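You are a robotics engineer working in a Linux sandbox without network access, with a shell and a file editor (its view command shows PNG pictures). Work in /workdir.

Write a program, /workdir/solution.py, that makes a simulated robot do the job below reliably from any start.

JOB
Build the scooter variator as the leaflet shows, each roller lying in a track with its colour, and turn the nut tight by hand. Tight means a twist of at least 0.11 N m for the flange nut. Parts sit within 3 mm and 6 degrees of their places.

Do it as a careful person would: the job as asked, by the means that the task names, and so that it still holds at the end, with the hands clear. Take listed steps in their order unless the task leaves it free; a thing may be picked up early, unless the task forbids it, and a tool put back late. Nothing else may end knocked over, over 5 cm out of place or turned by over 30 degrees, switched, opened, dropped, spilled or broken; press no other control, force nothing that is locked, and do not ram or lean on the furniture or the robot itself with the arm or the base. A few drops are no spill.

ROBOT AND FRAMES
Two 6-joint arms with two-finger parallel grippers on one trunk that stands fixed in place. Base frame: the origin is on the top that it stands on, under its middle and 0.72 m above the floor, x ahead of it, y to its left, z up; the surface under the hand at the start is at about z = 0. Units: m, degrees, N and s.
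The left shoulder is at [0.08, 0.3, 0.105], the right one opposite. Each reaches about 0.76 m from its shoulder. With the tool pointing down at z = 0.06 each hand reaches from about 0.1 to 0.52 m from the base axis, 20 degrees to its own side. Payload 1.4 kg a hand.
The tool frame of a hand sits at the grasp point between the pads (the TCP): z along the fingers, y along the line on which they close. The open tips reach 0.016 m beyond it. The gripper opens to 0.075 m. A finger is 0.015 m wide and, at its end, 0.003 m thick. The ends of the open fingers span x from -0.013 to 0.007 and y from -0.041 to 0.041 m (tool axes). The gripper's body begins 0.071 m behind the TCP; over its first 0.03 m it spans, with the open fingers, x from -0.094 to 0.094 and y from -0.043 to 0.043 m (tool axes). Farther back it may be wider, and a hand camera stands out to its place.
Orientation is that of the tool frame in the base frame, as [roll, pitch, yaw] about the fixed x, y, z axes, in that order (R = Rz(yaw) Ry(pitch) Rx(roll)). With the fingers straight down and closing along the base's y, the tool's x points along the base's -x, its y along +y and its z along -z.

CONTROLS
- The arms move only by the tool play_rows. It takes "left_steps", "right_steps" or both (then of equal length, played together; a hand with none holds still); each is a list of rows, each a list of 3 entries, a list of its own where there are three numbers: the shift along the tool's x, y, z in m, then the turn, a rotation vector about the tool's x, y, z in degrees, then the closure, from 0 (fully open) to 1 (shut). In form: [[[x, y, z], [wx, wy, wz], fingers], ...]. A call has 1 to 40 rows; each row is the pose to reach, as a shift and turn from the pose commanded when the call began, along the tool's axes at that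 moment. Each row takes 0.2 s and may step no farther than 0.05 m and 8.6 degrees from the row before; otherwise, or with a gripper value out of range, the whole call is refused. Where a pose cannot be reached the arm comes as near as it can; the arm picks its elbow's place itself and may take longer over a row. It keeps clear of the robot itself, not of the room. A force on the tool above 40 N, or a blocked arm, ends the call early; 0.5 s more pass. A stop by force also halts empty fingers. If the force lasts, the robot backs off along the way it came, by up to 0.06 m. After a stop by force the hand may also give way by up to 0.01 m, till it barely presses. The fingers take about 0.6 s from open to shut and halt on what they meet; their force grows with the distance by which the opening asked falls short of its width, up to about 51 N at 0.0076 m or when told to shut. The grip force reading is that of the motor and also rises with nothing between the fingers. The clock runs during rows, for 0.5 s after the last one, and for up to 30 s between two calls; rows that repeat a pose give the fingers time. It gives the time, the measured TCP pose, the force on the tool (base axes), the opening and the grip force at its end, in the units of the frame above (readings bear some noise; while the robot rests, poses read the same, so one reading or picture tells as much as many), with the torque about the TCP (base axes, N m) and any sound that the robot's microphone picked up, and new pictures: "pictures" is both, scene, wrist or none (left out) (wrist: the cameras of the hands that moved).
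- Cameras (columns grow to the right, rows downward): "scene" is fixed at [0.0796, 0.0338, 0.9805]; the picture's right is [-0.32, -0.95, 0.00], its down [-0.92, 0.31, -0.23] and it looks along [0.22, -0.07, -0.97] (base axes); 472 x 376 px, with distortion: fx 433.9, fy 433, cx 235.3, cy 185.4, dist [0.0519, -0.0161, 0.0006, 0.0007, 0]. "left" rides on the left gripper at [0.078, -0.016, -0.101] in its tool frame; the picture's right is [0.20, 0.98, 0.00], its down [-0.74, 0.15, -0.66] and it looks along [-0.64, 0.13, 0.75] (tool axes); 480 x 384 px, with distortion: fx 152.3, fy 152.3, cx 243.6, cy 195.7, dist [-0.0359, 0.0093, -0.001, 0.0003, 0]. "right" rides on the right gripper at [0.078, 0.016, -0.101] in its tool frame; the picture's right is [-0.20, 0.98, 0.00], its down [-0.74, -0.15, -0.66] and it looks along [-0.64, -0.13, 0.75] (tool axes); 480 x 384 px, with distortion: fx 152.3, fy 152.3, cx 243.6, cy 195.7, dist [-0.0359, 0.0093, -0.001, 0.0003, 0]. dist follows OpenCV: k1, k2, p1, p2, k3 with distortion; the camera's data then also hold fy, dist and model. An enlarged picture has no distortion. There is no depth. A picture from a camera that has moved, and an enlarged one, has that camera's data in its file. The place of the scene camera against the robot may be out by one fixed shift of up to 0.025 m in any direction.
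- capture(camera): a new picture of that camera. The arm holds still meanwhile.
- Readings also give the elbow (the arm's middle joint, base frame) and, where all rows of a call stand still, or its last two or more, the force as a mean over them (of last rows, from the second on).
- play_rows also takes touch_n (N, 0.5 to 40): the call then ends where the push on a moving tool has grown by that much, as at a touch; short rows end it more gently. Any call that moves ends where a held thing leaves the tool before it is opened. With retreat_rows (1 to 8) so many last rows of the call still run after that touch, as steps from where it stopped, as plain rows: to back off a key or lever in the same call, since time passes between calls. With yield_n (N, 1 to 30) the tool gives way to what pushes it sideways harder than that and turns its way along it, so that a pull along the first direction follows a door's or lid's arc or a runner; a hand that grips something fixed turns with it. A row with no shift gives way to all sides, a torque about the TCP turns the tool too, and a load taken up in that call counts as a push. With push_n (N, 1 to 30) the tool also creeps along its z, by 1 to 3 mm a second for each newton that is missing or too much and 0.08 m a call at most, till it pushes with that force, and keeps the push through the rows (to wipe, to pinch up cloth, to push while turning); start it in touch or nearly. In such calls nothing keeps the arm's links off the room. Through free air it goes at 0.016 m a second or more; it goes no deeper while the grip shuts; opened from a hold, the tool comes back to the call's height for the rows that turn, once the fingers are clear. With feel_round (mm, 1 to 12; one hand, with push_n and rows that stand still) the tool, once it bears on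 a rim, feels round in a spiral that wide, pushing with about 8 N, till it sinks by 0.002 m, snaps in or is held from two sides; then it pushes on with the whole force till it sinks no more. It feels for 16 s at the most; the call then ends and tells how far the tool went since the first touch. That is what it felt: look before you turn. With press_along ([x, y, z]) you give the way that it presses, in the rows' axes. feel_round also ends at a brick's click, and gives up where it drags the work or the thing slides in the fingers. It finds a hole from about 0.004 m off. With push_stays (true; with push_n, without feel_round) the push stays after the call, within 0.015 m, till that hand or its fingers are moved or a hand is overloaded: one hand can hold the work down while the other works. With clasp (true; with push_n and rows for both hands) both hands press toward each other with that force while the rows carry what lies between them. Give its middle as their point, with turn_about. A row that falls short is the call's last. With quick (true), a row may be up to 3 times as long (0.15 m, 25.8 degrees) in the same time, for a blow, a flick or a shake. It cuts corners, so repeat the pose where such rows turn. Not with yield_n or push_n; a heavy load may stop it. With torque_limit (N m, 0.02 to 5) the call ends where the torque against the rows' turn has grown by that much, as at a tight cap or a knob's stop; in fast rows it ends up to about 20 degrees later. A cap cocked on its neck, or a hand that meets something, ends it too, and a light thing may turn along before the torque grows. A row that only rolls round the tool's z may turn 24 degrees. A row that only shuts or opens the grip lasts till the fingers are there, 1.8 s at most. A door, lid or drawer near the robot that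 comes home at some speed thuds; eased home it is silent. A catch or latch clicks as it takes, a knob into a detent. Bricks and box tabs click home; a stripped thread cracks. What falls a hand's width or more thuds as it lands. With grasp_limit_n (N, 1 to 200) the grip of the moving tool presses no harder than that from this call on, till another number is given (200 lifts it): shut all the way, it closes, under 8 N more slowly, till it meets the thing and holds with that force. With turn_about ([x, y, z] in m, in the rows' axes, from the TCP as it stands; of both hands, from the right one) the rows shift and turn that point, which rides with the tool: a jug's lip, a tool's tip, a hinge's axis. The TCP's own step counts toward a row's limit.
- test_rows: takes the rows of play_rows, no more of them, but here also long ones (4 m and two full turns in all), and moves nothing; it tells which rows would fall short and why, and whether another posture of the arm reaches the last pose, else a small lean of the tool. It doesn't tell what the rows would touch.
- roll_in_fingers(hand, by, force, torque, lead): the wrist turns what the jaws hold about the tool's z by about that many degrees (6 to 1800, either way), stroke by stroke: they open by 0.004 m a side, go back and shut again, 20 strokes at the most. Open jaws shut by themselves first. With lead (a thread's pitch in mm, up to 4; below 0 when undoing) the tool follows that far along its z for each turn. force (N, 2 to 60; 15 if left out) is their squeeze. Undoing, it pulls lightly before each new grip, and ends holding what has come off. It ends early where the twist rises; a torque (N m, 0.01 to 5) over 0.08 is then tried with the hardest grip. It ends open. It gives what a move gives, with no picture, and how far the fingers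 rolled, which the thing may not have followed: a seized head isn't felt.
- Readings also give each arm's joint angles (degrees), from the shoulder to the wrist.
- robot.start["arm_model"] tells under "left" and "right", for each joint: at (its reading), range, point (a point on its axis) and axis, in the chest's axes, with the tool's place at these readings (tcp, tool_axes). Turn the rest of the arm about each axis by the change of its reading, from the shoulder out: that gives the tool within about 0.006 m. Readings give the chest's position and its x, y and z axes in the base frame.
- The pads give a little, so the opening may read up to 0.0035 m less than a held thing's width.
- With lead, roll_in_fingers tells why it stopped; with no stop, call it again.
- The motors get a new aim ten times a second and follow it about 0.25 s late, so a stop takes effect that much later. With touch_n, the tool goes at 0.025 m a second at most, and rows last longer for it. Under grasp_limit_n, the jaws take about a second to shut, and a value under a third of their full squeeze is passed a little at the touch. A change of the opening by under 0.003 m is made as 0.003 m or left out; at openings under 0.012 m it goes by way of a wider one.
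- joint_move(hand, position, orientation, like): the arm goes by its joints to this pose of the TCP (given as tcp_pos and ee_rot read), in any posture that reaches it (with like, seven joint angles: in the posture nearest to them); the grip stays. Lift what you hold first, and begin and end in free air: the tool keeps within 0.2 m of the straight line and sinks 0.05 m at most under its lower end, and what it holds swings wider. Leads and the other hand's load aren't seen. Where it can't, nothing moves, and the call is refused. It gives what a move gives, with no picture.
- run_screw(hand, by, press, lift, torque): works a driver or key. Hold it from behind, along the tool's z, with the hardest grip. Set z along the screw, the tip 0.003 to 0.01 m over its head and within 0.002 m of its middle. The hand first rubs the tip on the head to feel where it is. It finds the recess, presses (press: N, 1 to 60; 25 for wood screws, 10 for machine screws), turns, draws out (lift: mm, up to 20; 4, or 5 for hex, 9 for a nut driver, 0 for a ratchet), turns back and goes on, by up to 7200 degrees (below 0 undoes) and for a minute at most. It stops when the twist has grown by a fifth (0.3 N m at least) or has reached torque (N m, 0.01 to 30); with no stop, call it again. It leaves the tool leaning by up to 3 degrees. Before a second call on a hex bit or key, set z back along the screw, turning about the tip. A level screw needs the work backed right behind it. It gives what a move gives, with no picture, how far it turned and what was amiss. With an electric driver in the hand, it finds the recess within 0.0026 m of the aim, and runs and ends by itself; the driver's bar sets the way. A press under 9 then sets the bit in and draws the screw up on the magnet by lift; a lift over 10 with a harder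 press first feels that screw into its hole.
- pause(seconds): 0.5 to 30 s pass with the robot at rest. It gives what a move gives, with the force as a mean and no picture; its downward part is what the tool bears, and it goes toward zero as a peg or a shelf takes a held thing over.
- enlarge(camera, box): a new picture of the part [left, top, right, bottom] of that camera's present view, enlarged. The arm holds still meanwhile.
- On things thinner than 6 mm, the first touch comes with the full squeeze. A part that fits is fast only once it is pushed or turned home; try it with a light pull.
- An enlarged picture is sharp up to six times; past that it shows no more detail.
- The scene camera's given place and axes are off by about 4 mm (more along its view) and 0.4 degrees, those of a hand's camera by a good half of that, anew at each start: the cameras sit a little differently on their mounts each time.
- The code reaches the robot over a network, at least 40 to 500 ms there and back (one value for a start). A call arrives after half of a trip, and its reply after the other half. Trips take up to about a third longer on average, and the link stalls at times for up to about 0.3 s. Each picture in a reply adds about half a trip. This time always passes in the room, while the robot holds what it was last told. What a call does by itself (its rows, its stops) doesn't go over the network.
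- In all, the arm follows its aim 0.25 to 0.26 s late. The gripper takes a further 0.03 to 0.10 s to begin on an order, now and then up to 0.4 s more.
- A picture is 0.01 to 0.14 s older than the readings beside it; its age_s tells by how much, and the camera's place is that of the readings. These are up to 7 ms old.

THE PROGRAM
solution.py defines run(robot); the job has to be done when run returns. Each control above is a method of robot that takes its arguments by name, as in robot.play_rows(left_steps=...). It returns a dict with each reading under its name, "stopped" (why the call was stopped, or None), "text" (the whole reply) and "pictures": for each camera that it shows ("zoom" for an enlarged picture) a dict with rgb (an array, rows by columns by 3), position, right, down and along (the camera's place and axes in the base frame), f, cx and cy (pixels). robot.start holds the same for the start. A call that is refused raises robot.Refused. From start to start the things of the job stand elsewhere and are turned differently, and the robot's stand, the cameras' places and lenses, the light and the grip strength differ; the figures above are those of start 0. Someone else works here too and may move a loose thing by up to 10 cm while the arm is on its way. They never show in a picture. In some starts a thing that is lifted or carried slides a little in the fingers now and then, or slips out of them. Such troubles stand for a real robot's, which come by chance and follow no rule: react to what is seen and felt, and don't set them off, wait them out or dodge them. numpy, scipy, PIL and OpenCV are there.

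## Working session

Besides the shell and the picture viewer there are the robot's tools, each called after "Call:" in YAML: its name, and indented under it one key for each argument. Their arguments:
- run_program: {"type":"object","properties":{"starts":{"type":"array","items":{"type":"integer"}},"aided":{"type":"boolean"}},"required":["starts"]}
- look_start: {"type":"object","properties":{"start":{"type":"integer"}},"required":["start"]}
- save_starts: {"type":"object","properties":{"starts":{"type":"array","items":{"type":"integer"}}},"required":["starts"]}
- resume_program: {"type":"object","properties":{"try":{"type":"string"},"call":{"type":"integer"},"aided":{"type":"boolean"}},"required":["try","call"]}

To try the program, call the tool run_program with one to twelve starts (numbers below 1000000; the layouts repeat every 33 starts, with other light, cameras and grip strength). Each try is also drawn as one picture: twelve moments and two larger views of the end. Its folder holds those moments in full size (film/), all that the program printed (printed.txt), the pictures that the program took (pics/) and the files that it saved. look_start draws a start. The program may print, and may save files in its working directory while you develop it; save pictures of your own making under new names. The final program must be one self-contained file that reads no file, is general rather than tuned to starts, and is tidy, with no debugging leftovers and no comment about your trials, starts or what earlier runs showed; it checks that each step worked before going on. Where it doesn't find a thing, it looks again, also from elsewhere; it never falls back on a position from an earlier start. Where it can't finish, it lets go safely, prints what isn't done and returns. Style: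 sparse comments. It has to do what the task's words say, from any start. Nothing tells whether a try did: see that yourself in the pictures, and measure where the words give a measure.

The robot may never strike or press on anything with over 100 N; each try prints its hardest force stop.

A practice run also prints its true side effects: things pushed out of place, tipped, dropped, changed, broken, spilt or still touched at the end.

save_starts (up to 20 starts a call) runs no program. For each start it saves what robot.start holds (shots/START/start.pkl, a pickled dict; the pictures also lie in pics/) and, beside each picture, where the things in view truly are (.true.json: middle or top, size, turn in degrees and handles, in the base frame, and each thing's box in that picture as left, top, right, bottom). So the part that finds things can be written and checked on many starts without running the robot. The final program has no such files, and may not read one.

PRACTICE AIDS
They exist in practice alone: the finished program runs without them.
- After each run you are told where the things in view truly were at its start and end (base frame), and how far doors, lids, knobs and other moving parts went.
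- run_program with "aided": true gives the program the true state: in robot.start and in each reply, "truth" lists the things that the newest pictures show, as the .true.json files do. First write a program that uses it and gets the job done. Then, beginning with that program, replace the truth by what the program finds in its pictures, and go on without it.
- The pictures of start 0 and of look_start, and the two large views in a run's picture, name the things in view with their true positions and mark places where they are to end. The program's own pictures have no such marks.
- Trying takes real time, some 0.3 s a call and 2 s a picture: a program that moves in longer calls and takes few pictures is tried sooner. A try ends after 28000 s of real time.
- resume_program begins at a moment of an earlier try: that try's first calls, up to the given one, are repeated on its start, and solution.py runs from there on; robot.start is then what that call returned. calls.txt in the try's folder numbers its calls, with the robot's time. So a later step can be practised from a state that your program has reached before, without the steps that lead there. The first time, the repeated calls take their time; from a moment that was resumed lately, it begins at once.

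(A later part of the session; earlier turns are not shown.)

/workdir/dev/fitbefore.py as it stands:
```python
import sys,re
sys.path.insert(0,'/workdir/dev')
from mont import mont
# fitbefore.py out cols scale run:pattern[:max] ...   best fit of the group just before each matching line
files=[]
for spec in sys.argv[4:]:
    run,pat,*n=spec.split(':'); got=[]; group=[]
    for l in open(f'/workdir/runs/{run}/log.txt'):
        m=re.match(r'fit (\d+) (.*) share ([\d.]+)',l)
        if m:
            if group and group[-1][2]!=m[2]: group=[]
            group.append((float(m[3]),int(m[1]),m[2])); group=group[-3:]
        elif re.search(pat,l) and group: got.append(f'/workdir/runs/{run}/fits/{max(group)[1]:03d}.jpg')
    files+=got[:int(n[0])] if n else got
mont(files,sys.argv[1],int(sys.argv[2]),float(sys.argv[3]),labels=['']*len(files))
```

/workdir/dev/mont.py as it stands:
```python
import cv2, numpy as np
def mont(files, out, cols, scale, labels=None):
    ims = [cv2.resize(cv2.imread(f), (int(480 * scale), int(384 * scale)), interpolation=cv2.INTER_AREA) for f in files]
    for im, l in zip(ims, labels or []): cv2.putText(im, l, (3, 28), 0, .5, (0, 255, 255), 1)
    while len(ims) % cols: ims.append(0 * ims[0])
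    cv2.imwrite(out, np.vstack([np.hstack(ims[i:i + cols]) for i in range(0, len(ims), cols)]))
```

Call:
run_program:
  starts: [528,529,530,531,532,533,534,535,536,537,538,539]

```text
start 528: the program ran to its end; ended at 1340 s after 879 calls; force stops 0; side effects: none; picture: runs/057_start528/film.png
truly, at the start (base frame, m): long steel sleeve middle [0.471, -0.087, 0.019], turned -13.0 degrees; red roller middle [0.264, 0.239, 0.019], turned -172.0 degrees; red roller middle [0.271, 0.184, 0.019], turned -172.0 degrees; red roller middle [0.279, 0.13, 0.019], turned -172.0 degrees; green roller middle [0.375, 0.282, 0.019], turned -161.0 degrees; green roller middle [0.392, 0.23, 0.019], turned -161.0 degrees; green roller middle [0.41, 0.178, 0.019], turned -161.0 degrees; notched ramp plate middle [0.375, -0.215, 0.006], turned -62.0 degrees; white slide piece middle [0.147, -0.196, 0.009], turned 174.0 degrees; white slide piece middle [0.282, -0.248, 0.009], turned -9.0 degrees; white slide piece middle [0.364, -0.331, 0.009], turned 41.0 degrees; short black spacer middle [0.108, -0.102, 0.004], turned -96.0 degrees; flange nut middle [0.168, -0.154, 0.006], turned -143.0 degrees; grooved roller strip middle [0.392, 0.23, 0.006], turned -71.0 degrees; grooved roller strip middle [0.271, 0.184, 0.006], turned -82.0 degrees; belt spray can middle [0.675, 0.5, 0.095], turned -65.0 degrees
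truly, at the end (base frame, m): long steel sleeve middle [0.295, 0.0, 0.043], turned 1.0 degrees; red roller middle [0.316, 0.012, 0.053], turned 30.0 degrees; red roller middle [0.274, 0.013, 0.053], turned -30.0 degrees; red roller middle [0.295, -0.024, 0.053], turned -90.0 degrees; green roller middle [0.295, 0.024, 0.053], turned -90.0 degrees; green roller middle [0.274, -0.012, 0.053], turned -150.0 degrees; green roller middle [0.316, -0.012, 0.053], turned -28.0 degrees; notched ramp plate middle [0.295, 0.0, 0.068], turned 149.0 degrees; white slide piece middle [0.253, 0.0, 0.067], turned 180.0 degrees; white slide piece middle [0.316, -0.037, 0.067], turned -60.0 degrees; white slide piece middle [0.316, 0.036, 0.067], turned 60.0 degrees; short black spacer middle [0.295, 0.0, 0.078], turned -82.0 degrees; flange nut middle [0.295, 0.0, 0.088], turned 90.0 degrees; grooved roller strip middle [0.271, 0.184, 0.006], turned -82.0 degrees; grooved roller strip middle [0.392, 0.23, 0.006], turned -71.0 degrees
The variator is built and its nut is tight.

start 529: the program ran to its end; ended at 1190 s after 873 calls; force stops 0; side effects: none; picture: runs/057_start529/film.png
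truly, at the start (base frame, m): long steel sleeve middle [0.484, 0.056, 0.019], turned 44.0 degrees; red roller middle [0.161, 0.315, 0.019], turned -177.0 degrees; red roller middle [0.164, 0.26, 0.019], turned -177.0 degrees; red roller middle [0.167, 0.206, 0.019], turned -177.0 degrees; green roller middle [0.336, 0.281, 0.019], turned -152.0 degrees; green roller middle [0.362, 0.232, 0.019], turned -152.0 degrees; green roller middle [0.389, 0.184, 0.019], turned -152.0 degrees; notched ramp plate middle [0.323, -0.174, 0.006], turned -77.0 degrees; white slide piece middle [0.48, 0.139, 0.009], turned 59.0 degrees; white slide piece middle [0.448, 0.013, 0.009], turned 59.0 degrees; white slide piece middle [0.401, 0.117, 0.009], turned -154.0 degrees; short black spacer middle [0.232, -0.301, 0.004], turned -97.0 degrees; flange nut middle [0.102, -0.022, 0.006], turned -133.0 degrees; grooved roller strip middle [0.362, 0.232, 0.006], turned -62.0 degrees; grooved roller strip middle [0.164, 0.26, 0.006], turned -87.0 degrees; leaflet middle [0.619, 0.005, 0.133], turned -88.0 degrees
truly, at the end (base frame, m): long steel sleeve middle [0.295, 0.05, 0.043], turned 149.0 degrees; red roller middle [0.317, 0.062, 0.053], turned -150.0 degrees; red roller middle [0.273, 0.062, 0.053], turned 150.0 degrees; green roller middle [0.274, 0.038, 0.053], turned -150.0 degrees; green roller middle [0.295, 0.074, 0.053], turned -90.0 degrees; green roller middle [0.315, 0.038, 0.053], turned -30.0 degrees; notched ramp plate middle [0.295, 0.05, 0.068], turned -91.0 degrees; white slide piece middle [0.253, 0.05, 0.067], turned 179.0 degrees; white slide piece middle [0.316, 0.014, 0.067], turned -60.0 degrees; white slide piece middle [0.316, 0.086, 0.067], turned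 60.0 degrees; short black spacer middle [0.295, 0.05, 0.078], turned -144.0 degrees; flange nut middle [0.295, 0.05, 0.088], turned -91.0 degrees; grooved roller strip middle [0.164, 0.26, 0.006], turned -87.0 degrees; grooved roller strip middle [0.362, 0.232, 0.006], turned -62.0 degrees
The variator is built and its nut is tight.

start 530: the program ran to its end; ended at 1337 s after 864 calls; force stops 0; side effects: none; picture: runs/057_start530/film.png
truly, at the start (base frame, m): long steel sleeve middle [0.122, -0.155, 0.019], turned -100.0 degrees; red roller middle [0.278, -0.021, 0.019], turned 174.0 degrees; red roller middle [0.272, -0.076, 0.019], turned 174.0 degrees; red roller middle [0.267, -0.131, 0.019], turned 174.0 degrees; green roller middle [0.369, -0.012, 0.019], turned 173.0 degrees; green roller middle [0.362, -0.066, 0.019], turned 173.0 degrees; green roller middle [0.356, -0.121, 0.019], turned 173.0 degrees; notched ramp plate middle [0.306, -0.637, 0.006], turned -71.0 degrees; white slide piece middle [0.4, -0.177, 0.009], turned -101.0 degrees; white slide piece middle [0.076, -0.64, 0.009], turned -12.0 degrees; white slide piece middle [0.383, -0.286, 0.009], turned -81.0 degrees; short black spacer middle [0.369, -0.448, 0.004], turned 153.0 degrees; flange nut middle [0.184, -0.424, 0.006], turned 21.0 degrees; leaflet middle [0.601, -0.361, 0.133], turned -86.0 degrees; grooved roller strip middle [0.362, -0.066, 0.006], turned -97.0 degrees; grooved roller strip middle [0.272, -0.076, 0.006], turned -96.0 degrees
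truly, at the end (base frame, m): long steel sleeve middle [0.295, -0.3, 0.043], turned -84.0 degrees; red roller middle [0.316, -0.288, 0.053], turned -152.0 degrees; red roller middle [0.295, -0.325, 0.053], turned -89.0 degrees; red roller middle [0.274, -0.288, 0.053], turned 151.0 degrees; green roller middle [0.295, -0.276, 0.053], turned 91.0 degrees; green roller middle [0.274, -0.312, 0.053], turned -151.0 degrees; notched ramp plate middle [0.295, -0.3, 0.068], turned 149.0 degrees; white slide piece middle [0.253, -0.3, 0.067], turned -180.0 degrees; white slide piece middle [0.316, -0.264, 0.067], turned 59.0 degrees; white slide piece middle [0.315, -0.336, 0.067], turned -60.0 degrees; short black spacer middle [0.295, -0.3, 0.078], turned 153.0 degrees; flange nut middle [0.295, -0.3, 0.088], turned 149.0 degrees
The variator is built and its nut is tight.

start 531: the program ran to its end; ended at 1545 s after 986 calls; force stops 0; side effects: none; picture: runs/057_start531/film.png
truly, at the start (base frame, m): long steel sleeve middle [0.262, -0.176, 0.019], turned 141.0 degrees; red roller middle [0.258, 0.214, 0.019], turned 146.0 degrees; red roller middle [0.227, 0.168, 0.019], turned 146.0 degrees; red roller middle [0.197, 0.123, 0.019], turned 146.0 degrees; green roller middle [0.429, 0.17, 0.019], turned 176.0 degrees; green roller middle [0.426, 0.115, 0.019], turned 176.0 degrees; green roller middle [0.422, 0.06, 0.019], turned 176.0 degrees; notched ramp plate middle [0.342, -0.273, 0.006], turned 98.0 degrees; white slide piece middle [0.138, -0.127, 0.009], turned -83.0 degrees; white slide piece middle [0.405, -0.065, 0.009], turned 27.0 degrees; white slide piece middle [0.435, -0.022, 0.009], turned 49.0 degrees;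 short black spacer middle [0.185, 0.044, 0.004], turned 96.0 degrees; flange nut middle [0.375, -0.117, 0.006], turned 68.0 degrees; grooved roller strip middle [0.426, 0.115, 0.006], turned -94.0 degrees; grooved roller strip middle [0.227, 0.169, 0.006], turned -124.0 degrees; leaflet middle [0.605, -0.027, 0.133], turned -87.0 degrees
truly, at the end (base frame, m): long steel sleeve middle [0.295, 0.0, 0.043], turned -147.0 degrees; red roller middle [0.295, -0.024, 0.053], turned -91.0 degrees; red roller middle [0.316, 0.013, 0.053], turned 31.0 degrees; red roller middle [0.274, 0.012, 0.053], turned 153.0 degrees; green roller middle [0.273, -0.012, 0.053], turned -150.0 degrees; green roller middle [0.295, 0.024, 0.053], turned 90.0 degrees; green roller middle [0.316, -0.012, 0.053], turned -30.0 degrees; notched ramp plate middle [0.295, 0.0, 0.068], turned 30.0 degrees; white slide piece middle [0.317, -0.038, 0.067], turned -60.0 degrees; white slide piece middle [0.316, 0.036, 0.067], turned 60.0 degrees; white slide piece middle [0.253, 0.0, 0.067], turned 180.0 degrees; short black spacer middle [0.295, 0.0, 0.078], turned 95.0 degrees; flange nut middle [0.295, 0.0, 0.088], turned -90.0 degrees; grooved roller strip middle [0.227, 0.169, 0.006], turned -124.0 degrees
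Setback: the fingers don't get down to the green roller
The variator is built and its nut is tight.

start 532: the program ran to its end; ended at 1585 s after 1091 calls; force stops 0; side effects: none; picture: runs/057_start532/film.png
truly, at the start (base frame, m): long steel sleeve middle [0.093, 0.168, 0.019], turned -42.0 degrees; red roller middle [0.298, 0.309, 0.019], turned -177.0 degrees; red roller middle [0.301, 0.254, 0.019], turned -177.0 degrees; red roller middle [0.304, 0.199, 0.019], turned -177.0 degrees; green roller middle [0.389, 0.202, 0.019], turned -159.0 degrees; green roller middle [0.409, 0.151, 0.019], turned -159.0 degrees; green roller middle [0.429, 0.099, 0.019], turned -159.0 degrees; notched ramp plate middle [0.422, -0.292, 0.006], turned -43.0 degrees; white slide piece middle [0.342, -0.092, 0.009], turned -25.0 degrees; white slide piece middle [0.382, -0.068, 0.009], turned -24.0 degrees; white slide piece middle [0.2, 0.146, 0.009], turned -84.0 degrees; short black spacer middle [0.15, -0.114, 0.004], turned -132.0 degrees; flange nut middle [0.231, -0.328, 0.006], turned 34.0 degrees; grooved roller strip middle [0.301, 0.254, 0.006], turned -87.0 degrees; grooved roller strip middle [0.409, 0.15, 0.006], turned -69.0 degrees; leaflet middle [0.614, 0.068, 0.133], turned -92.0 degrees
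truly, at the end (base frame, m): long steel sleeve middle [0.295, 0.05, 0.043], turned 48.0 degrees; red roller middle [0.295, 0.026, 0.053], turned -89.0 degrees; green roller middle [0.295, 0.075, 0.053], turned -90.0 degrees; green roller middle [0.274, 0.038, 0.053], turned -151.0 degrees; green roller middle [0.316, 0.038, 0.053], turned -30.0 degrees; notched ramp plate middle [0.295, 0.05, 0.068], turned 149.0 degrees; white slide piece middle [0.316, 0.014, 0.067], turned -61.0 degrees; white slide piece middle [0.254, 0.05, 0.067], turned 180.0 degrees; white slide piece middle [0.317, 0.087, 0.067], turned 60.0 degrees; short black spacer middle [0.295, 0.05, 0.078], turned 106.0 degrees; flange nut middle [0.295, 0.05, 0.088], turned 90.0 degrees; grooved roller strip middle [0.301, 0.254, 0.006], turned -87.0 degrees
Setback: the sleeve slipped
Setback: the left arm can't get there
Setback: the left arm can't get there
Setback: the left arm can't get there
Setback: the left arm can't get there
Setback: the left arm can't get there
Setback: the left arm can't get there
Setback: the left arm can't get there
Setback: the sleeve slipped
Setback: the slide piece is not where it was
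The variator is built and its nut is tight.

start 533: the program ran to its end; ended at 1291 s after 851 calls; force stops 0; side effects: none; picture: runs/057_start533/film.png
truly, at the start (base frame, m): long steel sleeve middle [0.217, -0.033, 0.019], turned 23.0 degrees; red roller middle [0.223, 0.358, 0.019], turned -147.0 degrees; red roller middle [0.253, 0.312, 0.019], turned -147.0 degrees; red roller middle [0.283, 0.266, 0.019], turned -147.0 degrees; green roller middle [0.385, 0.369, 0.019], turned 179.0 degrees; green roller middle [0.384, 0.314, 0.019], turned 179.0 degrees; green roller middle [0.382, 0.259, 0.019], turned 179.0 degrees; notched ramp plate middle [0.445, -0.114, 0.006], turned -115.0 degrees; white slide piece middle [0.264, 0.011, 0.009], turned -73.0 degrees; white slide piece middle [0.479, 0.166, 0.009], turned 20.0 degrees; white slide piece middle [0.239, -0.294, 0.009], turned -166.0 degrees; short black spacer middle [0.249, -0.163, 0.004], turned -42.0 degrees; flange nut middle [0.471, 0.017, 0.006], turned -130.0 degrees; grooved roller strip middle [0.383, 0.314, 0.006], turned -91.0 degrees; grooved roller strip middle [0.253, 0.312, 0.006], turned -57.0 degrees; leaflet middle [0.624, 0.1, 0.133], turned -90.0 degrees
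truly, at the end (base frame, m): long steel sleeve middle [0.295, 0.1, 0.043], turned 36.0 degrees; red roller middle [0.295, 0.076, 0.053], turned -88.0 degrees; red roller middle [0.316, 0.112, 0.053], turned 30.0 degrees; red roller middle [0.275, 0.112, 0.053], turned 149.0 degrees; green roller middle [0.316, 0.088, 0.053], turned -30.0 degrees; green roller middle [0.295, 0.124, 0.053], turned 91.0 degrees; green roller middle [0.274, 0.088, 0.053], turned -150.0 degrees; notched ramp plate middle [0.295, 0.1, 0.068], turned 30.0 degrees; white slide piece middle [0.316, 0.136, 0.067], turned 59.0 degrees; white slide piece middle [0.316, 0.063, 0.067], turned -60.0 degrees; white slide piece middle [0.253, 0.1, 0.067], turned 180.0 degrees; short black spacer middle [0.295, 0.1, 0.078], turned 120.0 degrees; flange nut middle [0.295, 0.1, 0.088], turned -153.0 degrees; grooved roller strip middle [0.253, 0.312, 0.006], turned -57.0 degrees; grooved roller strip middle [0.383, 0.314, 0.006], turned -91.0 degrees
Setback: the ramp plate is not where it was
The variator is built and its nut is tight.

start 534: the program ran to its end; ended at 1209 s after 949 calls; force stops 0; side effects: none; picture: runs/057_start534/film.png
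truly, at the start (base frame, m): long steel sleeve middle [0.24, 0.126, 0.019], turned 51.0 degrees; red roller middle [0.188, 0.3, 0.019], turned -175.0 degrees; red roller middle [0.193, 0.246, 0.019], turned -175.0 degrees; red roller middle [0.198, 0.191, 0.019], turned -175.0 degrees; green roller middle [0.406, 0.259, 0.019], turned -173.0 degrees; green roller middle [0.413, 0.205, 0.019], turned -173.0 degrees; green roller middle [0.42, 0.15, 0.019], turned -173.0 degrees; notched ramp plate middle [0.352, -0.374, 0.006], turned 65.0 degrees; white slide piece middle [0.412, 0.032, 0.009], turned -88.0 degrees; white slide piece middle [0.298, -0.264, 0.009], turned 32.0 degrees; white slide piece middle [0.169, -0.104, 0.009], turned -40.0 degrees; short black spacer middle [0.185, 0.009, 0.004], turned 150.0 degrees; flange nut middle [0.222, -0.255, 0.006], turned -44.0 degrees; grooved roller strip middle [0.413, 0.205, 0.006], turned -83.0 degrees; grooved roller strip middle [0.193, 0.246, 0.006], turned -85.0 degrees; leaflet middle [0.576, 0.025, 0.133], turned -87.0 degrees
truly, at the end (base frame, m): long steel sleeve middle [0.295, 0.0, 0.043], turned 170.0 degrees; red roller middle [0.295, -0.025, 0.053], turned -89.0 degrees; red roller middle [0.273, 0.012, 0.053], turned 151.0 degrees; red roller middle [0.316, 0.012, 0.053], turned 28.0 degrees; green roller middle [0.274, -0.012, 0.053], turned -150.0 degrees; green roller middle [0.295, 0.024, 0.053], turned 90.0 degrees; green roller middle [0.316, -0.012, 0.053], turned 150.0 degrees; notched ramp plate middle [0.295, 0.0, 0.068], turned 30.0 degrees; white slide piece middle [0.316, 0.036, 0.067], turned 59.0 degrees; white slide piece middle [0.316, -0.036, 0.067], turned -61.0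 degrees; white slide piece middle [0.253, 0.0, 0.067], turned 180.0 degrees; short black spacer middle [0.295, 0.0, 0.078], turned -76.0 degrees; flange nut middle [0.295, 0.0, 0.088], turned -150.0 degrees; grooved roller strip middle [0.193, 0.246, 0.006], turned -85.0 degrees; grooved roller strip middle [0.413, 0.205, 0.006], turned -82.0 degrees
The variator is built and its nut is tight.

start 535: the program ran to its end; ended at 1193 s after 871 calls; force stops 0; side effects: none; picture: runs/057_start535/film.png
truly, at the start (base frame, m): long steel sleeve middle [0.255, -0.253, 0.019], turned 118.0 degrees; red roller middle [0.147, 0.19, 0.019], turned -176.0 degrees; red roller middle [0.151, 0.136, 0.019], turned -176.0 degrees; red roller middle [0.154, 0.081, 0.019], turned -176.0 degrees; green roller middle [0.382, 0.308, 0.019], turned -173.0 degrees; green roller middle [0.389, 0.253, 0.019], turned -173.0 degrees; green roller middle [0.396, 0.198, 0.019], turned -173.0 degrees; notched ramp plate middle [0.431, -0.347, 0.006], turned 72.0 degrees; white slide piece middle [0.337, -0.318, 0.009], turned 20.0 degrees; white slide piece middle [0.105, -0.19, 0.009], turned -167.0 degrees; white slide piece middle [0.162, -0.332, 0.009], turned -88.0 degrees; short black spacer middle [0.413, -0.116, 0.004], turned -96.0 degrees; flange nut middle [0.323, -0.123, 0.006], turned -121.0 degrees; grooved roller strip middle [0.389, 0.253, 0.006], turned -83.0 degrees; grooved roller strip middle [0.15, 0.136, 0.006], turned -86.0 degrees; leaflet middle [0.576, 0.019, 0.133], turned -83.0 degrees
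truly, at the end (base frame, m): long steel sleeve middle [0.295, 0.0, 0.043], turned 147.0 degrees; red roller middle [0.295, -0.025, 0.053], turned -90.0 degrees; red roller middle [0.274, 0.012, 0.053], turned 149.0 degrees; red roller middle [0.316, 0.012, 0.053], turned 30.0 degrees; green roller middle [0.295, 0.024, 0.053], turned -92.0 degrees; green roller middle [0.274, -0.012, 0.053], turned -152.0 degrees; green roller middle [0.316, -0.012, 0.053], turned -32.0 degrees; notched ramp plate middle [0.295, 0.0, 0.068], turned 149.0 degrees; white slide piece middle [0.316, -0.037, 0.067], turned -61.0 degrees; white slide piece middle [0.316, 0.036, 0.067], turned 60.0 degrees; white slide piece middle [0.253, 0.0, 0.067], turned 180.0 degrees; short black spacer middle [0.295, 0.0, 0.078], turned 142.0 degrees; flange nut middle [0.295, 0.0, 0.088], turned -151.0 degrees; grooved roller strip middle [0.389, 0.253, 0.006], turned -83.0 degrees; grooved roller strip middle [0.15, 0.136, 0.006], turned -86.0 degrees
The variator is built and its nut is tight.

start 536: the program ran to its end; ended at 1068 s after 843 calls; force stops 0; side effects: none; picture: runs/057_start536/film.png
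truly, at the start (base frame, m): long steel sleeve middle [0.414, 0.096, 0.019], turned 171.0 degrees; red roller middle [0.223, 0.329, 0.019], turned 165.0 degrees; red roller middle [0.209, 0.275, 0.019], turned 165.0 degrees; red roller middle [0.195, 0.222, 0.019], turned 165.0 degrees; green roller middle [0.367, 0.334, 0.019], turned 168.0 degrees; green roller middle [0.355, 0.28, 0.019], turned 168.0 degrees; green roller middle [0.344, 0.226, 0.019], turned 168.0 degrees; notched ramp plate middle [0.256, -0.178, 0.006], turned -147.0 degrees; white slide piece middle [0.206, 0.028, 0.009], turned 121.0 degrees; white slide piece middle [0.115, 0.072, 0.009], turned -27.0 degrees; white slide piece middle [0.429, 0.136, 0.009], turned -146.0 degrees; short black spacer middle [0.161, -0.037, 0.004], turned 2.0 degrees; flange nut middle [0.277, -0.329, 0.006], turned 124.0 degrees; grooved roller strip middle [0.355, 0.28, 0.006], turned -102.0 degrees; grooved roller strip middle [0.208, 0.275, 0.006], turned -105.0 degrees; leaflet middle [0.602, 0.062, 0.133], turned -91.0 degrees
truly, at the end (base frame, m): long steel sleeve middle [0.295, 0.05, 0.043], turned -69.0 degrees; red roller middle [0.274, 0.062, 0.053], turned 151.0 degrees; red roller middle [0.295, 0.026, 0.053], turned -90.0 degrees; red roller middle [0.317, 0.062, 0.053], turned 30.0 degrees; green roller middle [0.316, 0.038, 0.053], turned -29.0 degrees; green roller middle [0.295, 0.074, 0.053], turned 90.0 degrees; green roller middle [0.274, 0.038, 0.053], turned -150.0 degrees; notched ramp plate middle [0.295, 0.05, 0.068], turned 29.0 degrees; white slide piece middle [0.316, 0.013, 0.067], turned -60.0 degrees; white slide piece middle [0.316, 0.086, 0.067], turned 59.0 degrees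; white slide piece middle [0.253, 0.05, 0.067], turned 179.0 degrees; short black spacer middle [0.295, 0.05, 0.078], turned -134.0 degrees; flange nut middle [0.295, 0.05, 0.088], turned -32.0 degrees; grooved roller strip middle [0.208, 0.275, 0.006], turned -105.0 degrees; grooved roller strip middle [0.355, 0.28, 0.006], turned -102.0 degrees
Setback: the slide piece is not where it was
The variator is built and its nut is tight.

start 537: the program ran to its end; ended at 1472 s after 868 calls; force stops 0; side effects: none; picture: runs/057_start537/film.png
truly, at the start (base frame, m): long steel sleeve middle [0.336, -0.316, 0.019], turned -17.0 degrees; red roller middle [0.14, 0.142, 0.019], turned 179.0 degrees; green roller middle [0.404, 0.29, 0.019], turned -165.0 degrees; green roller middle [0.418, 0.237, 0.019], turned -165.0 degrees; green roller middle [0.432, 0.183, 0.019], turned -165.0 degrees; notched ramp plate middle [0.024, -0.134, 0.006], turned -69.0 degrees; white slide piece middle [0.203, 0.036, 0.009], turned 99.0 degrees; white slide piece middle [0.399, -0.247, 0.009], turned -151.0 degrees; white slide piece middle [0.267, -0.254, 0.009], turned 34.0 degrees; short black spacer middle [0.428, 0.031, 0.004], turned 101.0 degrees; flange nut middle [0.186, -0.153, 0.006], turned -32.0 degrees; grooved roller strip middle [0.418, 0.236, 0.006], turned -75.0 degrees; grooved roller strip middle [0.141, 0.197, 0.006], turned -91.0 degrees; leaflet middle [0.607, 0.029, 0.133], turned -88.0 degrees; belt spray can middle [0.675, 0.5, 0.095], turned -65.0 degrees
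truly, at the end (base frame, m): long steel sleeve middle [0.295, 0.0, 0.043], turned 58.0 degrees; red roller middle [0.295, -0.024, 0.053], turned -89.0 degrees; red roller middle [0.274, 0.013, 0.053], turned -30.0 degrees; red roller middle [0.317, 0.012, 0.053], turned -150.0 degrees; green roller middle [0.295, 0.024, 0.053], turned -90.0 degrees; green roller middle [0.274, -0.012, 0.053], turned -150.0 degrees; green roller middle [0.316, -0.012, 0.053], turned 150.0 degrees; notched ramp plate middle [0.295, 0.0, 0.068], turned 29.0 degrees; white slide piece middle [0.316, 0.036, 0.067], turned 60.0 degrees; white slide piece middle [0.253, 0.0, 0.067], turned 180.0 degrees; white slide piece middle [0.316, -0.037, 0.067], turned -60.0 degrees; short black spacer middle [0.295, 0.0, 0.078], turned -64.0 degrees; flange nut middle [0.295, 0.0, 0.088], turned -150.0 degrees; grooved roller strip middle [0.141, 0.197, 0.006], turned -91.0 degrees; grooved roller strip middle [0.418, 0.236, 0.006], turned -75.0 degrees
The variator is built and its nut is tight.

start 538: the program ran to its end; ended at 1564 s after 1126 calls; force stops 0; side effects: none; picture: runs/057_start538/film.png
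truly, at the start (base frame, m): long steel sleeve middle [0.279, -0.457, 0.019], turned -56.0 degrees; red roller middle [0.1, 0.029, 0.019], turned -140.0 degrees; red roller middle [0.135, -0.014, 0.019], turned -140.0 degrees; red roller middle [0.17, -0.056, 0.019], turned -140.0 degrees; green roller middle [0.358, 0.12, 0.019], turned -178.0 degrees; green roller middle [0.36, 0.065, 0.019], turned -178.0 degrees; green roller middle [0.361, 0.01, 0.019], turned -178.0 degrees; notched ramp plate middle [0.443, -0.139, 0.006], turned -2.0 degrees; white slide piece middle [0.28, -0.543, 0.009], turned -123.0 degrees; white slide piece middle [0.356, -0.524, 0.009], turned -160.0 degrees; short black spacer middle [0.333, -0.397, 0.004], turned -116.0 degrees; flange nut middle [0.267, -0.6, 0.006], turned 34.0 degrees; leaflet middle [0.618, -0.179, 0.133], turned -90.0 degrees; grooved roller strip middle [0.359, 0.065, 0.006], turned -88.0 degrees; belt spray can middle [0.675, 0.3, 0.095], turned -65.0 degrees; grooved roller strip middle [0.135, -0.014, 0.006], turned -50.0 degrees
truly, at the end (base frame, m): green roller middle [0.315, -0.212, 0.053], turned 148.0 degrees; notched ramp plate middle [0.295, -0.2, 0.068], turned 150.0 degrees; white slide piece middle [0.316, -0.164, 0.067], turned 60.0 degrees; white slide piece middle [0.316, -0.236, 0.067], turned -61.0 degrees; white slide piece middle [0.252, -0.2, 0.067], turned 180.0 degrees; short black spacer middle [0.295, -0.2, 0.078], turned 123.0 degrees; flange nut middle [0.295, -0.2, 0.088], turned -90.0 degrees
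Setback: the sleeve is not where it was
Setback: no sleeve is to be seen
Setback: the green roller is not where it was
The variator is built and its nut is tight.

start 539: the program ran to its end; ended at 1078 s after 876 calls; force stops 0; side effects: none; picture: runs/057_start539/film.png
truly, at the start (base frame, m): long steel sleeve middle [0.207, -0.208, 0.019], turned -178.0 degrees; red roller middle [0.22, 0.103, 0.019], turned 160.0 degrees; red roller middle [0.2, 0.051, 0.019], turned 160.0 degrees; red roller middle [0.181, 0.0, 0.019], turned 160.0 degrees; green roller middle [0.399, 0.102, 0.019], turned -162.0 degrees; green roller middle [0.417, 0.049, 0.019], turned -162.0 degrees; green roller middle [0.434, -0.003, 0.019], turned -162.0 degrees; notched ramp plate middle [0.34, -0.39, 0.006], turned 82.0 degrees; white slide piece middle [0.201, -0.354, 0.009], turned 68.0 degrees; white slide piece middle [0.386, -0.291, 0.009], turned 31.0 degrees; white slide piece middle [0.145, -0.181, 0.009], turned 156.0 degrees; short black spacer middle [0.394, -0.227, 0.004], turned -124.0 degrees; flange nut middle [0.165, -0.474, 0.006], turned 168.0 degrees; grooved roller strip middle [0.416, 0.049, 0.006], turned -72.0 degrees; leaflet middle [0.618, -0.115, 0.133], turned -90.0 degrees; belt spray can middle [0.675, 0.4, 0.095], turned -65.0 degrees
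truly, at the end (base frame, m): long steel sleeve middle [0.295, -0.1, 0.043], turned -84.0 degrees; red roller middle [0.316, -0.088, 0.053], turned 31.0 degrees; red roller middle [0.295, -0.125, 0.053], turned 90.0 degrees; red roller middle [0.274, -0.088, 0.053], turned 151.0 degrees; green roller middle [0.295, -0.076, 0.053], turned -90.0 degrees; green roller middle [0.316, -0.112, 0.053], turned 150.0 degrees; green roller middle [0.274, -0.113, 0.053], turned 30.0 degrees; notched ramp plate middle [0.295, -0.1, 0.068], turned -91.0 degrees; white slide piece middle [0.317, -0.063, 0.067], turned 60.0 degrees; white slide piece middle [0.316, -0.136, 0.067], turned -60.0 degrees; white slide piece middle [0.253, -0.1, 0.067], turned -180.0 degrees; short black spacer middle [0.295, -0.1, 0.078], turned -81.0 degrees; flange nut middle [0.295, -0.1, 0.088], turned 149.0 degrees
Setback: the sleeve slipped
The variator is built and its nut is tight.
```

```bash
cd /workdir; for r in 532 539; do echo == $r; grep '^plan\|^rummage\|SETBACK\|BLOCKED\|^pick\|SLID\|REFUSED\|Error\|NOT HOME\|^CALL' runs/057_start$r/log.txt | cut -c1-190 | head -$([ $r = 532 ] && echo 34 || echo 10); done
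```

```text
== 532
plan sleeve 1.8 left lean 0.0 tilt 0.0
pick sleeve left short -0.7 [ 0.04  0.75  0.67 -0.03 -0.1   0.1 ]
CALL 119 play_rows stopped in row 5 (left hand): the held thing left the tool; the commanded pose is now the measured one | clock: 167.5 left_tcp_pos: [0.0945, 0.1716, 0.0844] left_ee_rot: [
SETBACK the sleeve slipped call 120 tip [ 94.32 169.01  63.87] fixture [296.77  50.2 ]
plan sleeve 12.8 left lean 42.0 tilt 90.0 RELAY [0.14 0.13] 10.0 40.0
REFUSED clock: 186.2
SETBACK the left arm can't get there call 130 tip [116.38 198.83  28.68] fixture [296.77  50.2 ]
plan sleeve 13.7 left lean 40.0 tilt 90.0 RELAY [0.11 0.13] 10.0 40.0
REFUSED clock: 204.3
SETBACK the left arm can't get there call 137 tip [119.57 200.93  30.68] fixture [296.77  50.2 ]
plan sleeve 14.9 left lean 42.0 tilt 90.0 RELAY [0.14 0.13] 10.0 40.0
REFUSED clock: 225.6
SETBACK the left arm can't get there call 145 tip [122.88 202.19  28.58] fixture [296.77  50.2 ]
plan sleeve 15.7 left lean 33.0 tilt 90.0 RELAY [0.14 0.14] 20.0 40.0
REFUSED clock: 250.2
SETBACK the left arm can't get there call 153 tip [123.93 202.8   31.81] fixture [296.77  50.2 ]
plan sleeve 17.0 left lean 30.0 tilt 90.0 RELAY [0.14 0.14] 20.0 40.0
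REFUSED clock: 270.3
SETBACK the left arm can't get there call 161 tip [122.74 203.72  34.13] fixture [296.77  50.2 ]
plan sleeve 21.1 left lean 40.0 tilt 90.0 RELAY [0.14 0.16] 10.0 40.0
REFUSED clock: 288.4
SETBACK the left arm can't get there call 168 tip [120.34 203.95  29.13] fixture [296.77  50.2 ]
plan sleeve 24.9 left lean 30.0 tilt 90.0 RELAY [0.11 0.14] 20.0 40.0
REFUSED clock: 303.1
SETBACK the left arm can't get there call 174 tip [124.41 206.47  41.58] fixture [296.77  50.2 ]
plan sleeve 24.3 left lean 10.0 tilt 90.0 RELAY [0.13 0.15] 90.0 0.0
pick sleeve left short 0.0 [ 0.66  0.02  0.1   0.03 -0.12 -0.03]
plan sleeve 6.7 right lean 50.0 tilt 90.0 RELAY [ 0.17 -0.02] 0.0 40.0
pick sleeve right short 0.0 [-0.12  1.16  0.12 -0.22 -0.14  0.31]
CALL 225 play_rows stopped in row 4 (right hand): the held thing left the tool; the commanded pose is now the measured one | clock: 384.5 left_tcp_pos: [0.1496, 0.4556, 0.2044] left_ee_rot: 
SETBACK the sleeve slipped call 226 tip [148.08 111.06  31.94] fixture [296.77  50.2 ]
plan sleeve 9.9 right lean 52.0 tilt 90.0 RELAY [ 0.14 -0.02] 0.0 40.0
pick sleeve right short -0.1 [-0.41  0.78  0.36  0.18 -0.05 -0.02]
plan sleeve 1.8 left lean 0.0 tilt 0.0
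== 539
plan sleeve 1.4 right lean 0.0 tilt 0.0
pick sleeve right short -0.3 [-0.5   0.49  0.31  0.18 -0.14 -0.02]
CALL 92 play_rows stopped in row 5 (right hand): the held thing left the tool; the commanded pose is now the measured one | clock: 124.9 left_tcp_pos: [0.1503, 0.456, 0.2047] left_ee_rot: [1
SETBACK the sleeve slipped call 93 tip [ 205.16 -211.37   63.3 ] fixture [ 296.08 -105.35]
plan sleeve 1.4 right lean 0.0 tilt 0.0
pick sleeve right short 0.0 [ 0.12  0.22 -0.02  0.14  0.01  0.24]
plan red roller 1.5 right lean 0.0 tilt 0.0
pick red roller right short -0.1 [ 0.1   1.07  0.14  0.26 -0.05  0.1 ]
plan red roller 1.5 right lean 0.0 tilt 0.0
pick red roller right short -0.9 [ 0.31  0.5   0.86  0.12 -0.24  0.09]
```

```bash
cd /workdir && for r in 531 538; do echo == $r; grep -v '^fit\|^low \|^CHECK\|^twist\|^stroke' runs/057_start$r/log.txt | cut -c1-150 | grep -B4 -A3 'SETBACK'; done; grep -c BLOCKED runs/057_*/log.txt | tr '\n' ' '
```

```text
== 531
   moved [ 0.87 -1.24  0.   -0.    0.   -0.71] contrast 1.00 tilt 0.0 [429.95  54.97  19.15]
table green roller 0.72/46 0.77/47
   moved [ 10.32  -1.68 -10.2   -0.    -0.    -1.17] contrast 1.00 tilt 0.0 [440.07  52.37   8.95]
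pick green roller right short 6.2 [-2.19  0.11 -5.8  -0.69 -0.46  0.1 ]
SETBACK the fingers don't get down to the green roller call 360 tip [440.99  52.57  13.3 ] fixture [302.48  -2.45]
plan green roller 4.9 right lean 30.0 tilt 0.0
table green roller 0.71/46 0.78/48
   moved [-12.62   1.35  10.2    0.     0.     0.93] contrast 1.00 tilt 0.0 [427.68  55.1   19.15]
== 538
ident right green roller 0.76 contrast 1.00 tilt 0.0 [381.41 132.46   8.95]
dots [  6.94  -7.     4.   -10.    11.   -10.  ] []
plan sleeve 1.7 right lean 0.0 tilt 0.0
table sleeve
SETBACK the sleeve is not where it was call 106 tip [ 283.19 -459.02   66.7 ] fixture [ 304.27 -202.26]
seated sleeve 0.39 28 [-0.75  0.13 -6.63  0.1   1.25 -0.  ] [-0.75  0.13 16.17] tilt 1.3
seated sleeve 0.3 24 [-1.02 -0.61 -0.82 -1.    1.71 -0.  ] [-1.02 -0.61 21.98] tilt 2.0
seated sleeve 0.33 27 [-0.05  0.09 -0.31 -0.15  0.22  0.  ] [-0.05  0.09 22.49] tilt 0.3
--
ident right sleeve 0.84 contrast 0.73 tilt 0.0 [ 285.24 -459.32   19.6 ]
ident left sleeve 0.53 contrast 0.79 tilt 90.0 [373.1  127.6   10.54]
ident left sleeve 0.54 contrast 0.33 tilt 90.0 [213.66 454.13  10.54]
ident left sleeve 0.58 contrast 0.71 tilt 90.0 [378.54  -9.38  10.54]
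SETBACK no sleeve is to be seen call 227 tip [238.68 376.57 197.37] fixture [ 304.09 -202.27]
seated sleeve 0.34 29 [-0.95  0.21 -6.33  0.05  1.25 -0.  ] [-0.95  0.21 16.47] tilt 1.3
seated sleeve 0.3 25 [-0.75 -0.82 -0.34 -2.09  1.53 -0.  ] [-0.75 -0.82 22.46] tilt 2.6
seated sleeve 0.35 37 [-0.08 -0.72  0.04 -2.35  0.47  0.  ] [-0.08 -0.72 22.84] tilt 2.4
--
plan green roller 4.4 right lean 30.0 tilt 0.0
table green roller 0.58/19 0.57/14
   moved [-31.62   8.44  10.2    0.    -0.     0.26] contrast 0.96 tilt 0.0 [349.66 140.42  19.15]
table green roller
SETBACK the green roller is not where it was call 577 tip [351.51 137.17  28.75] fixture [ 304.2 -202.3]
seated green roller 0.71 106 [ 2.28  0.53  1.2  -0.1   0.    0.04] [ 23.89 -13.18  54.2 ] tilt 0.1
seated green roller 0.18 28 [-1.27 -1.51 -0.38 -3.28 -0.03  3.98] [ 19.8  -13.17  52.62] tilt 3.3
seated green roller 0.13 21 [-2.51  0.96 -0.18  4.28  0.    4.01] [ 19.96 -10.42  52.82] tilt 4.3
runs/057_start528/log.txt:0 runs/057_start529/log.txt:0 runs/057_start530/log.txt:0 runs/057_start531/log.txt:0 runs/057_start532/log.txt:0 runs/057_start533/log.txt:0 runs/057_start534/log.txt:0 runs/057_start535/log.txt:0 runs/057_start536/log.txt:0 runs/057_start537/log.txt:0 runs/057_start538/log.txt:0 runs/057_start539/log.txt:0 
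```

```bash
cd /workdir && grep -A14 '^REFUSED' runs/057_start532/log.txt | head -16 | cut -c1-200; grep -A12 '^REFUSED' runs/057_start532/log.txt | grep -o '\[ *-\?[0-9]*\. .*\]$' | head -8; python dev/fitbefore.py view/z.png 3 .9 "057_start538:^table sleeve:2" "057_start538:^table green roller( 0.58|$):2" "057_start531:^table green roller 0.7[12]/46 0.7[78]:2" | tail -3
```

```text
REFUSED clock: 186.2
left_tcp_pos: [0.1253, 0.206, 0.0452]
left_ee_rot: [156.8, -38.8, -112.8]
left_wrist_force: [2.6, 0.5, -0.3]
left_torque: [0.03, 0.05, -0.04]
left_gripper_width: 0.0325
left_finger_force: [  0.   5.  53.  72.  22. -51.]
SETBACK the left arm can't get there call 130 tip [116.38 198.83  28.68] fixture [296.77  50.2 ]
CHECK calls 133 built 0 cpu 33
plan sleeve 13.7 left lean 40.0 tilt 90.0 RELAY [0.11 0.13] 10.0 40.0
fit 94 sleeve share 0.58 n 116 moved [ 2.47  0.18 -0.38  0.12 -0.97  0.08]
fit 95 sleeve share 0.29 n 47 moved [-0.02 -0.11 -2.33 -0.09 -0.5  -0.04]
fit 96 sleeve share 0.63 n 127 moved [ 3.99  0.07 -0.35 -1.96 -2.38  0.16]
fit 97 sleeve share 0.38 n 78 moved [ 2.87  0.42 -0.4  -0.8   0.46  0.03]
fit 98 sleeve share 0.61 n 123 moved [ 2.83  0.22 -0.43  0.13 -1.41  0.  ]
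--
[  0.   5.  53.  72.  22. -51.]
[  8.  -3.  57.  69.  26. -38.]
[-22. -11.  50.  80.  34. 108.]
[-32. -16.  49.  78.  28.  96.]
[  2. -15.  57.  70.  22. -46.]
[  9.  -2.  57.  69.  26. -37.]
[  4. -17.  56.  73.  22. -46.]
```

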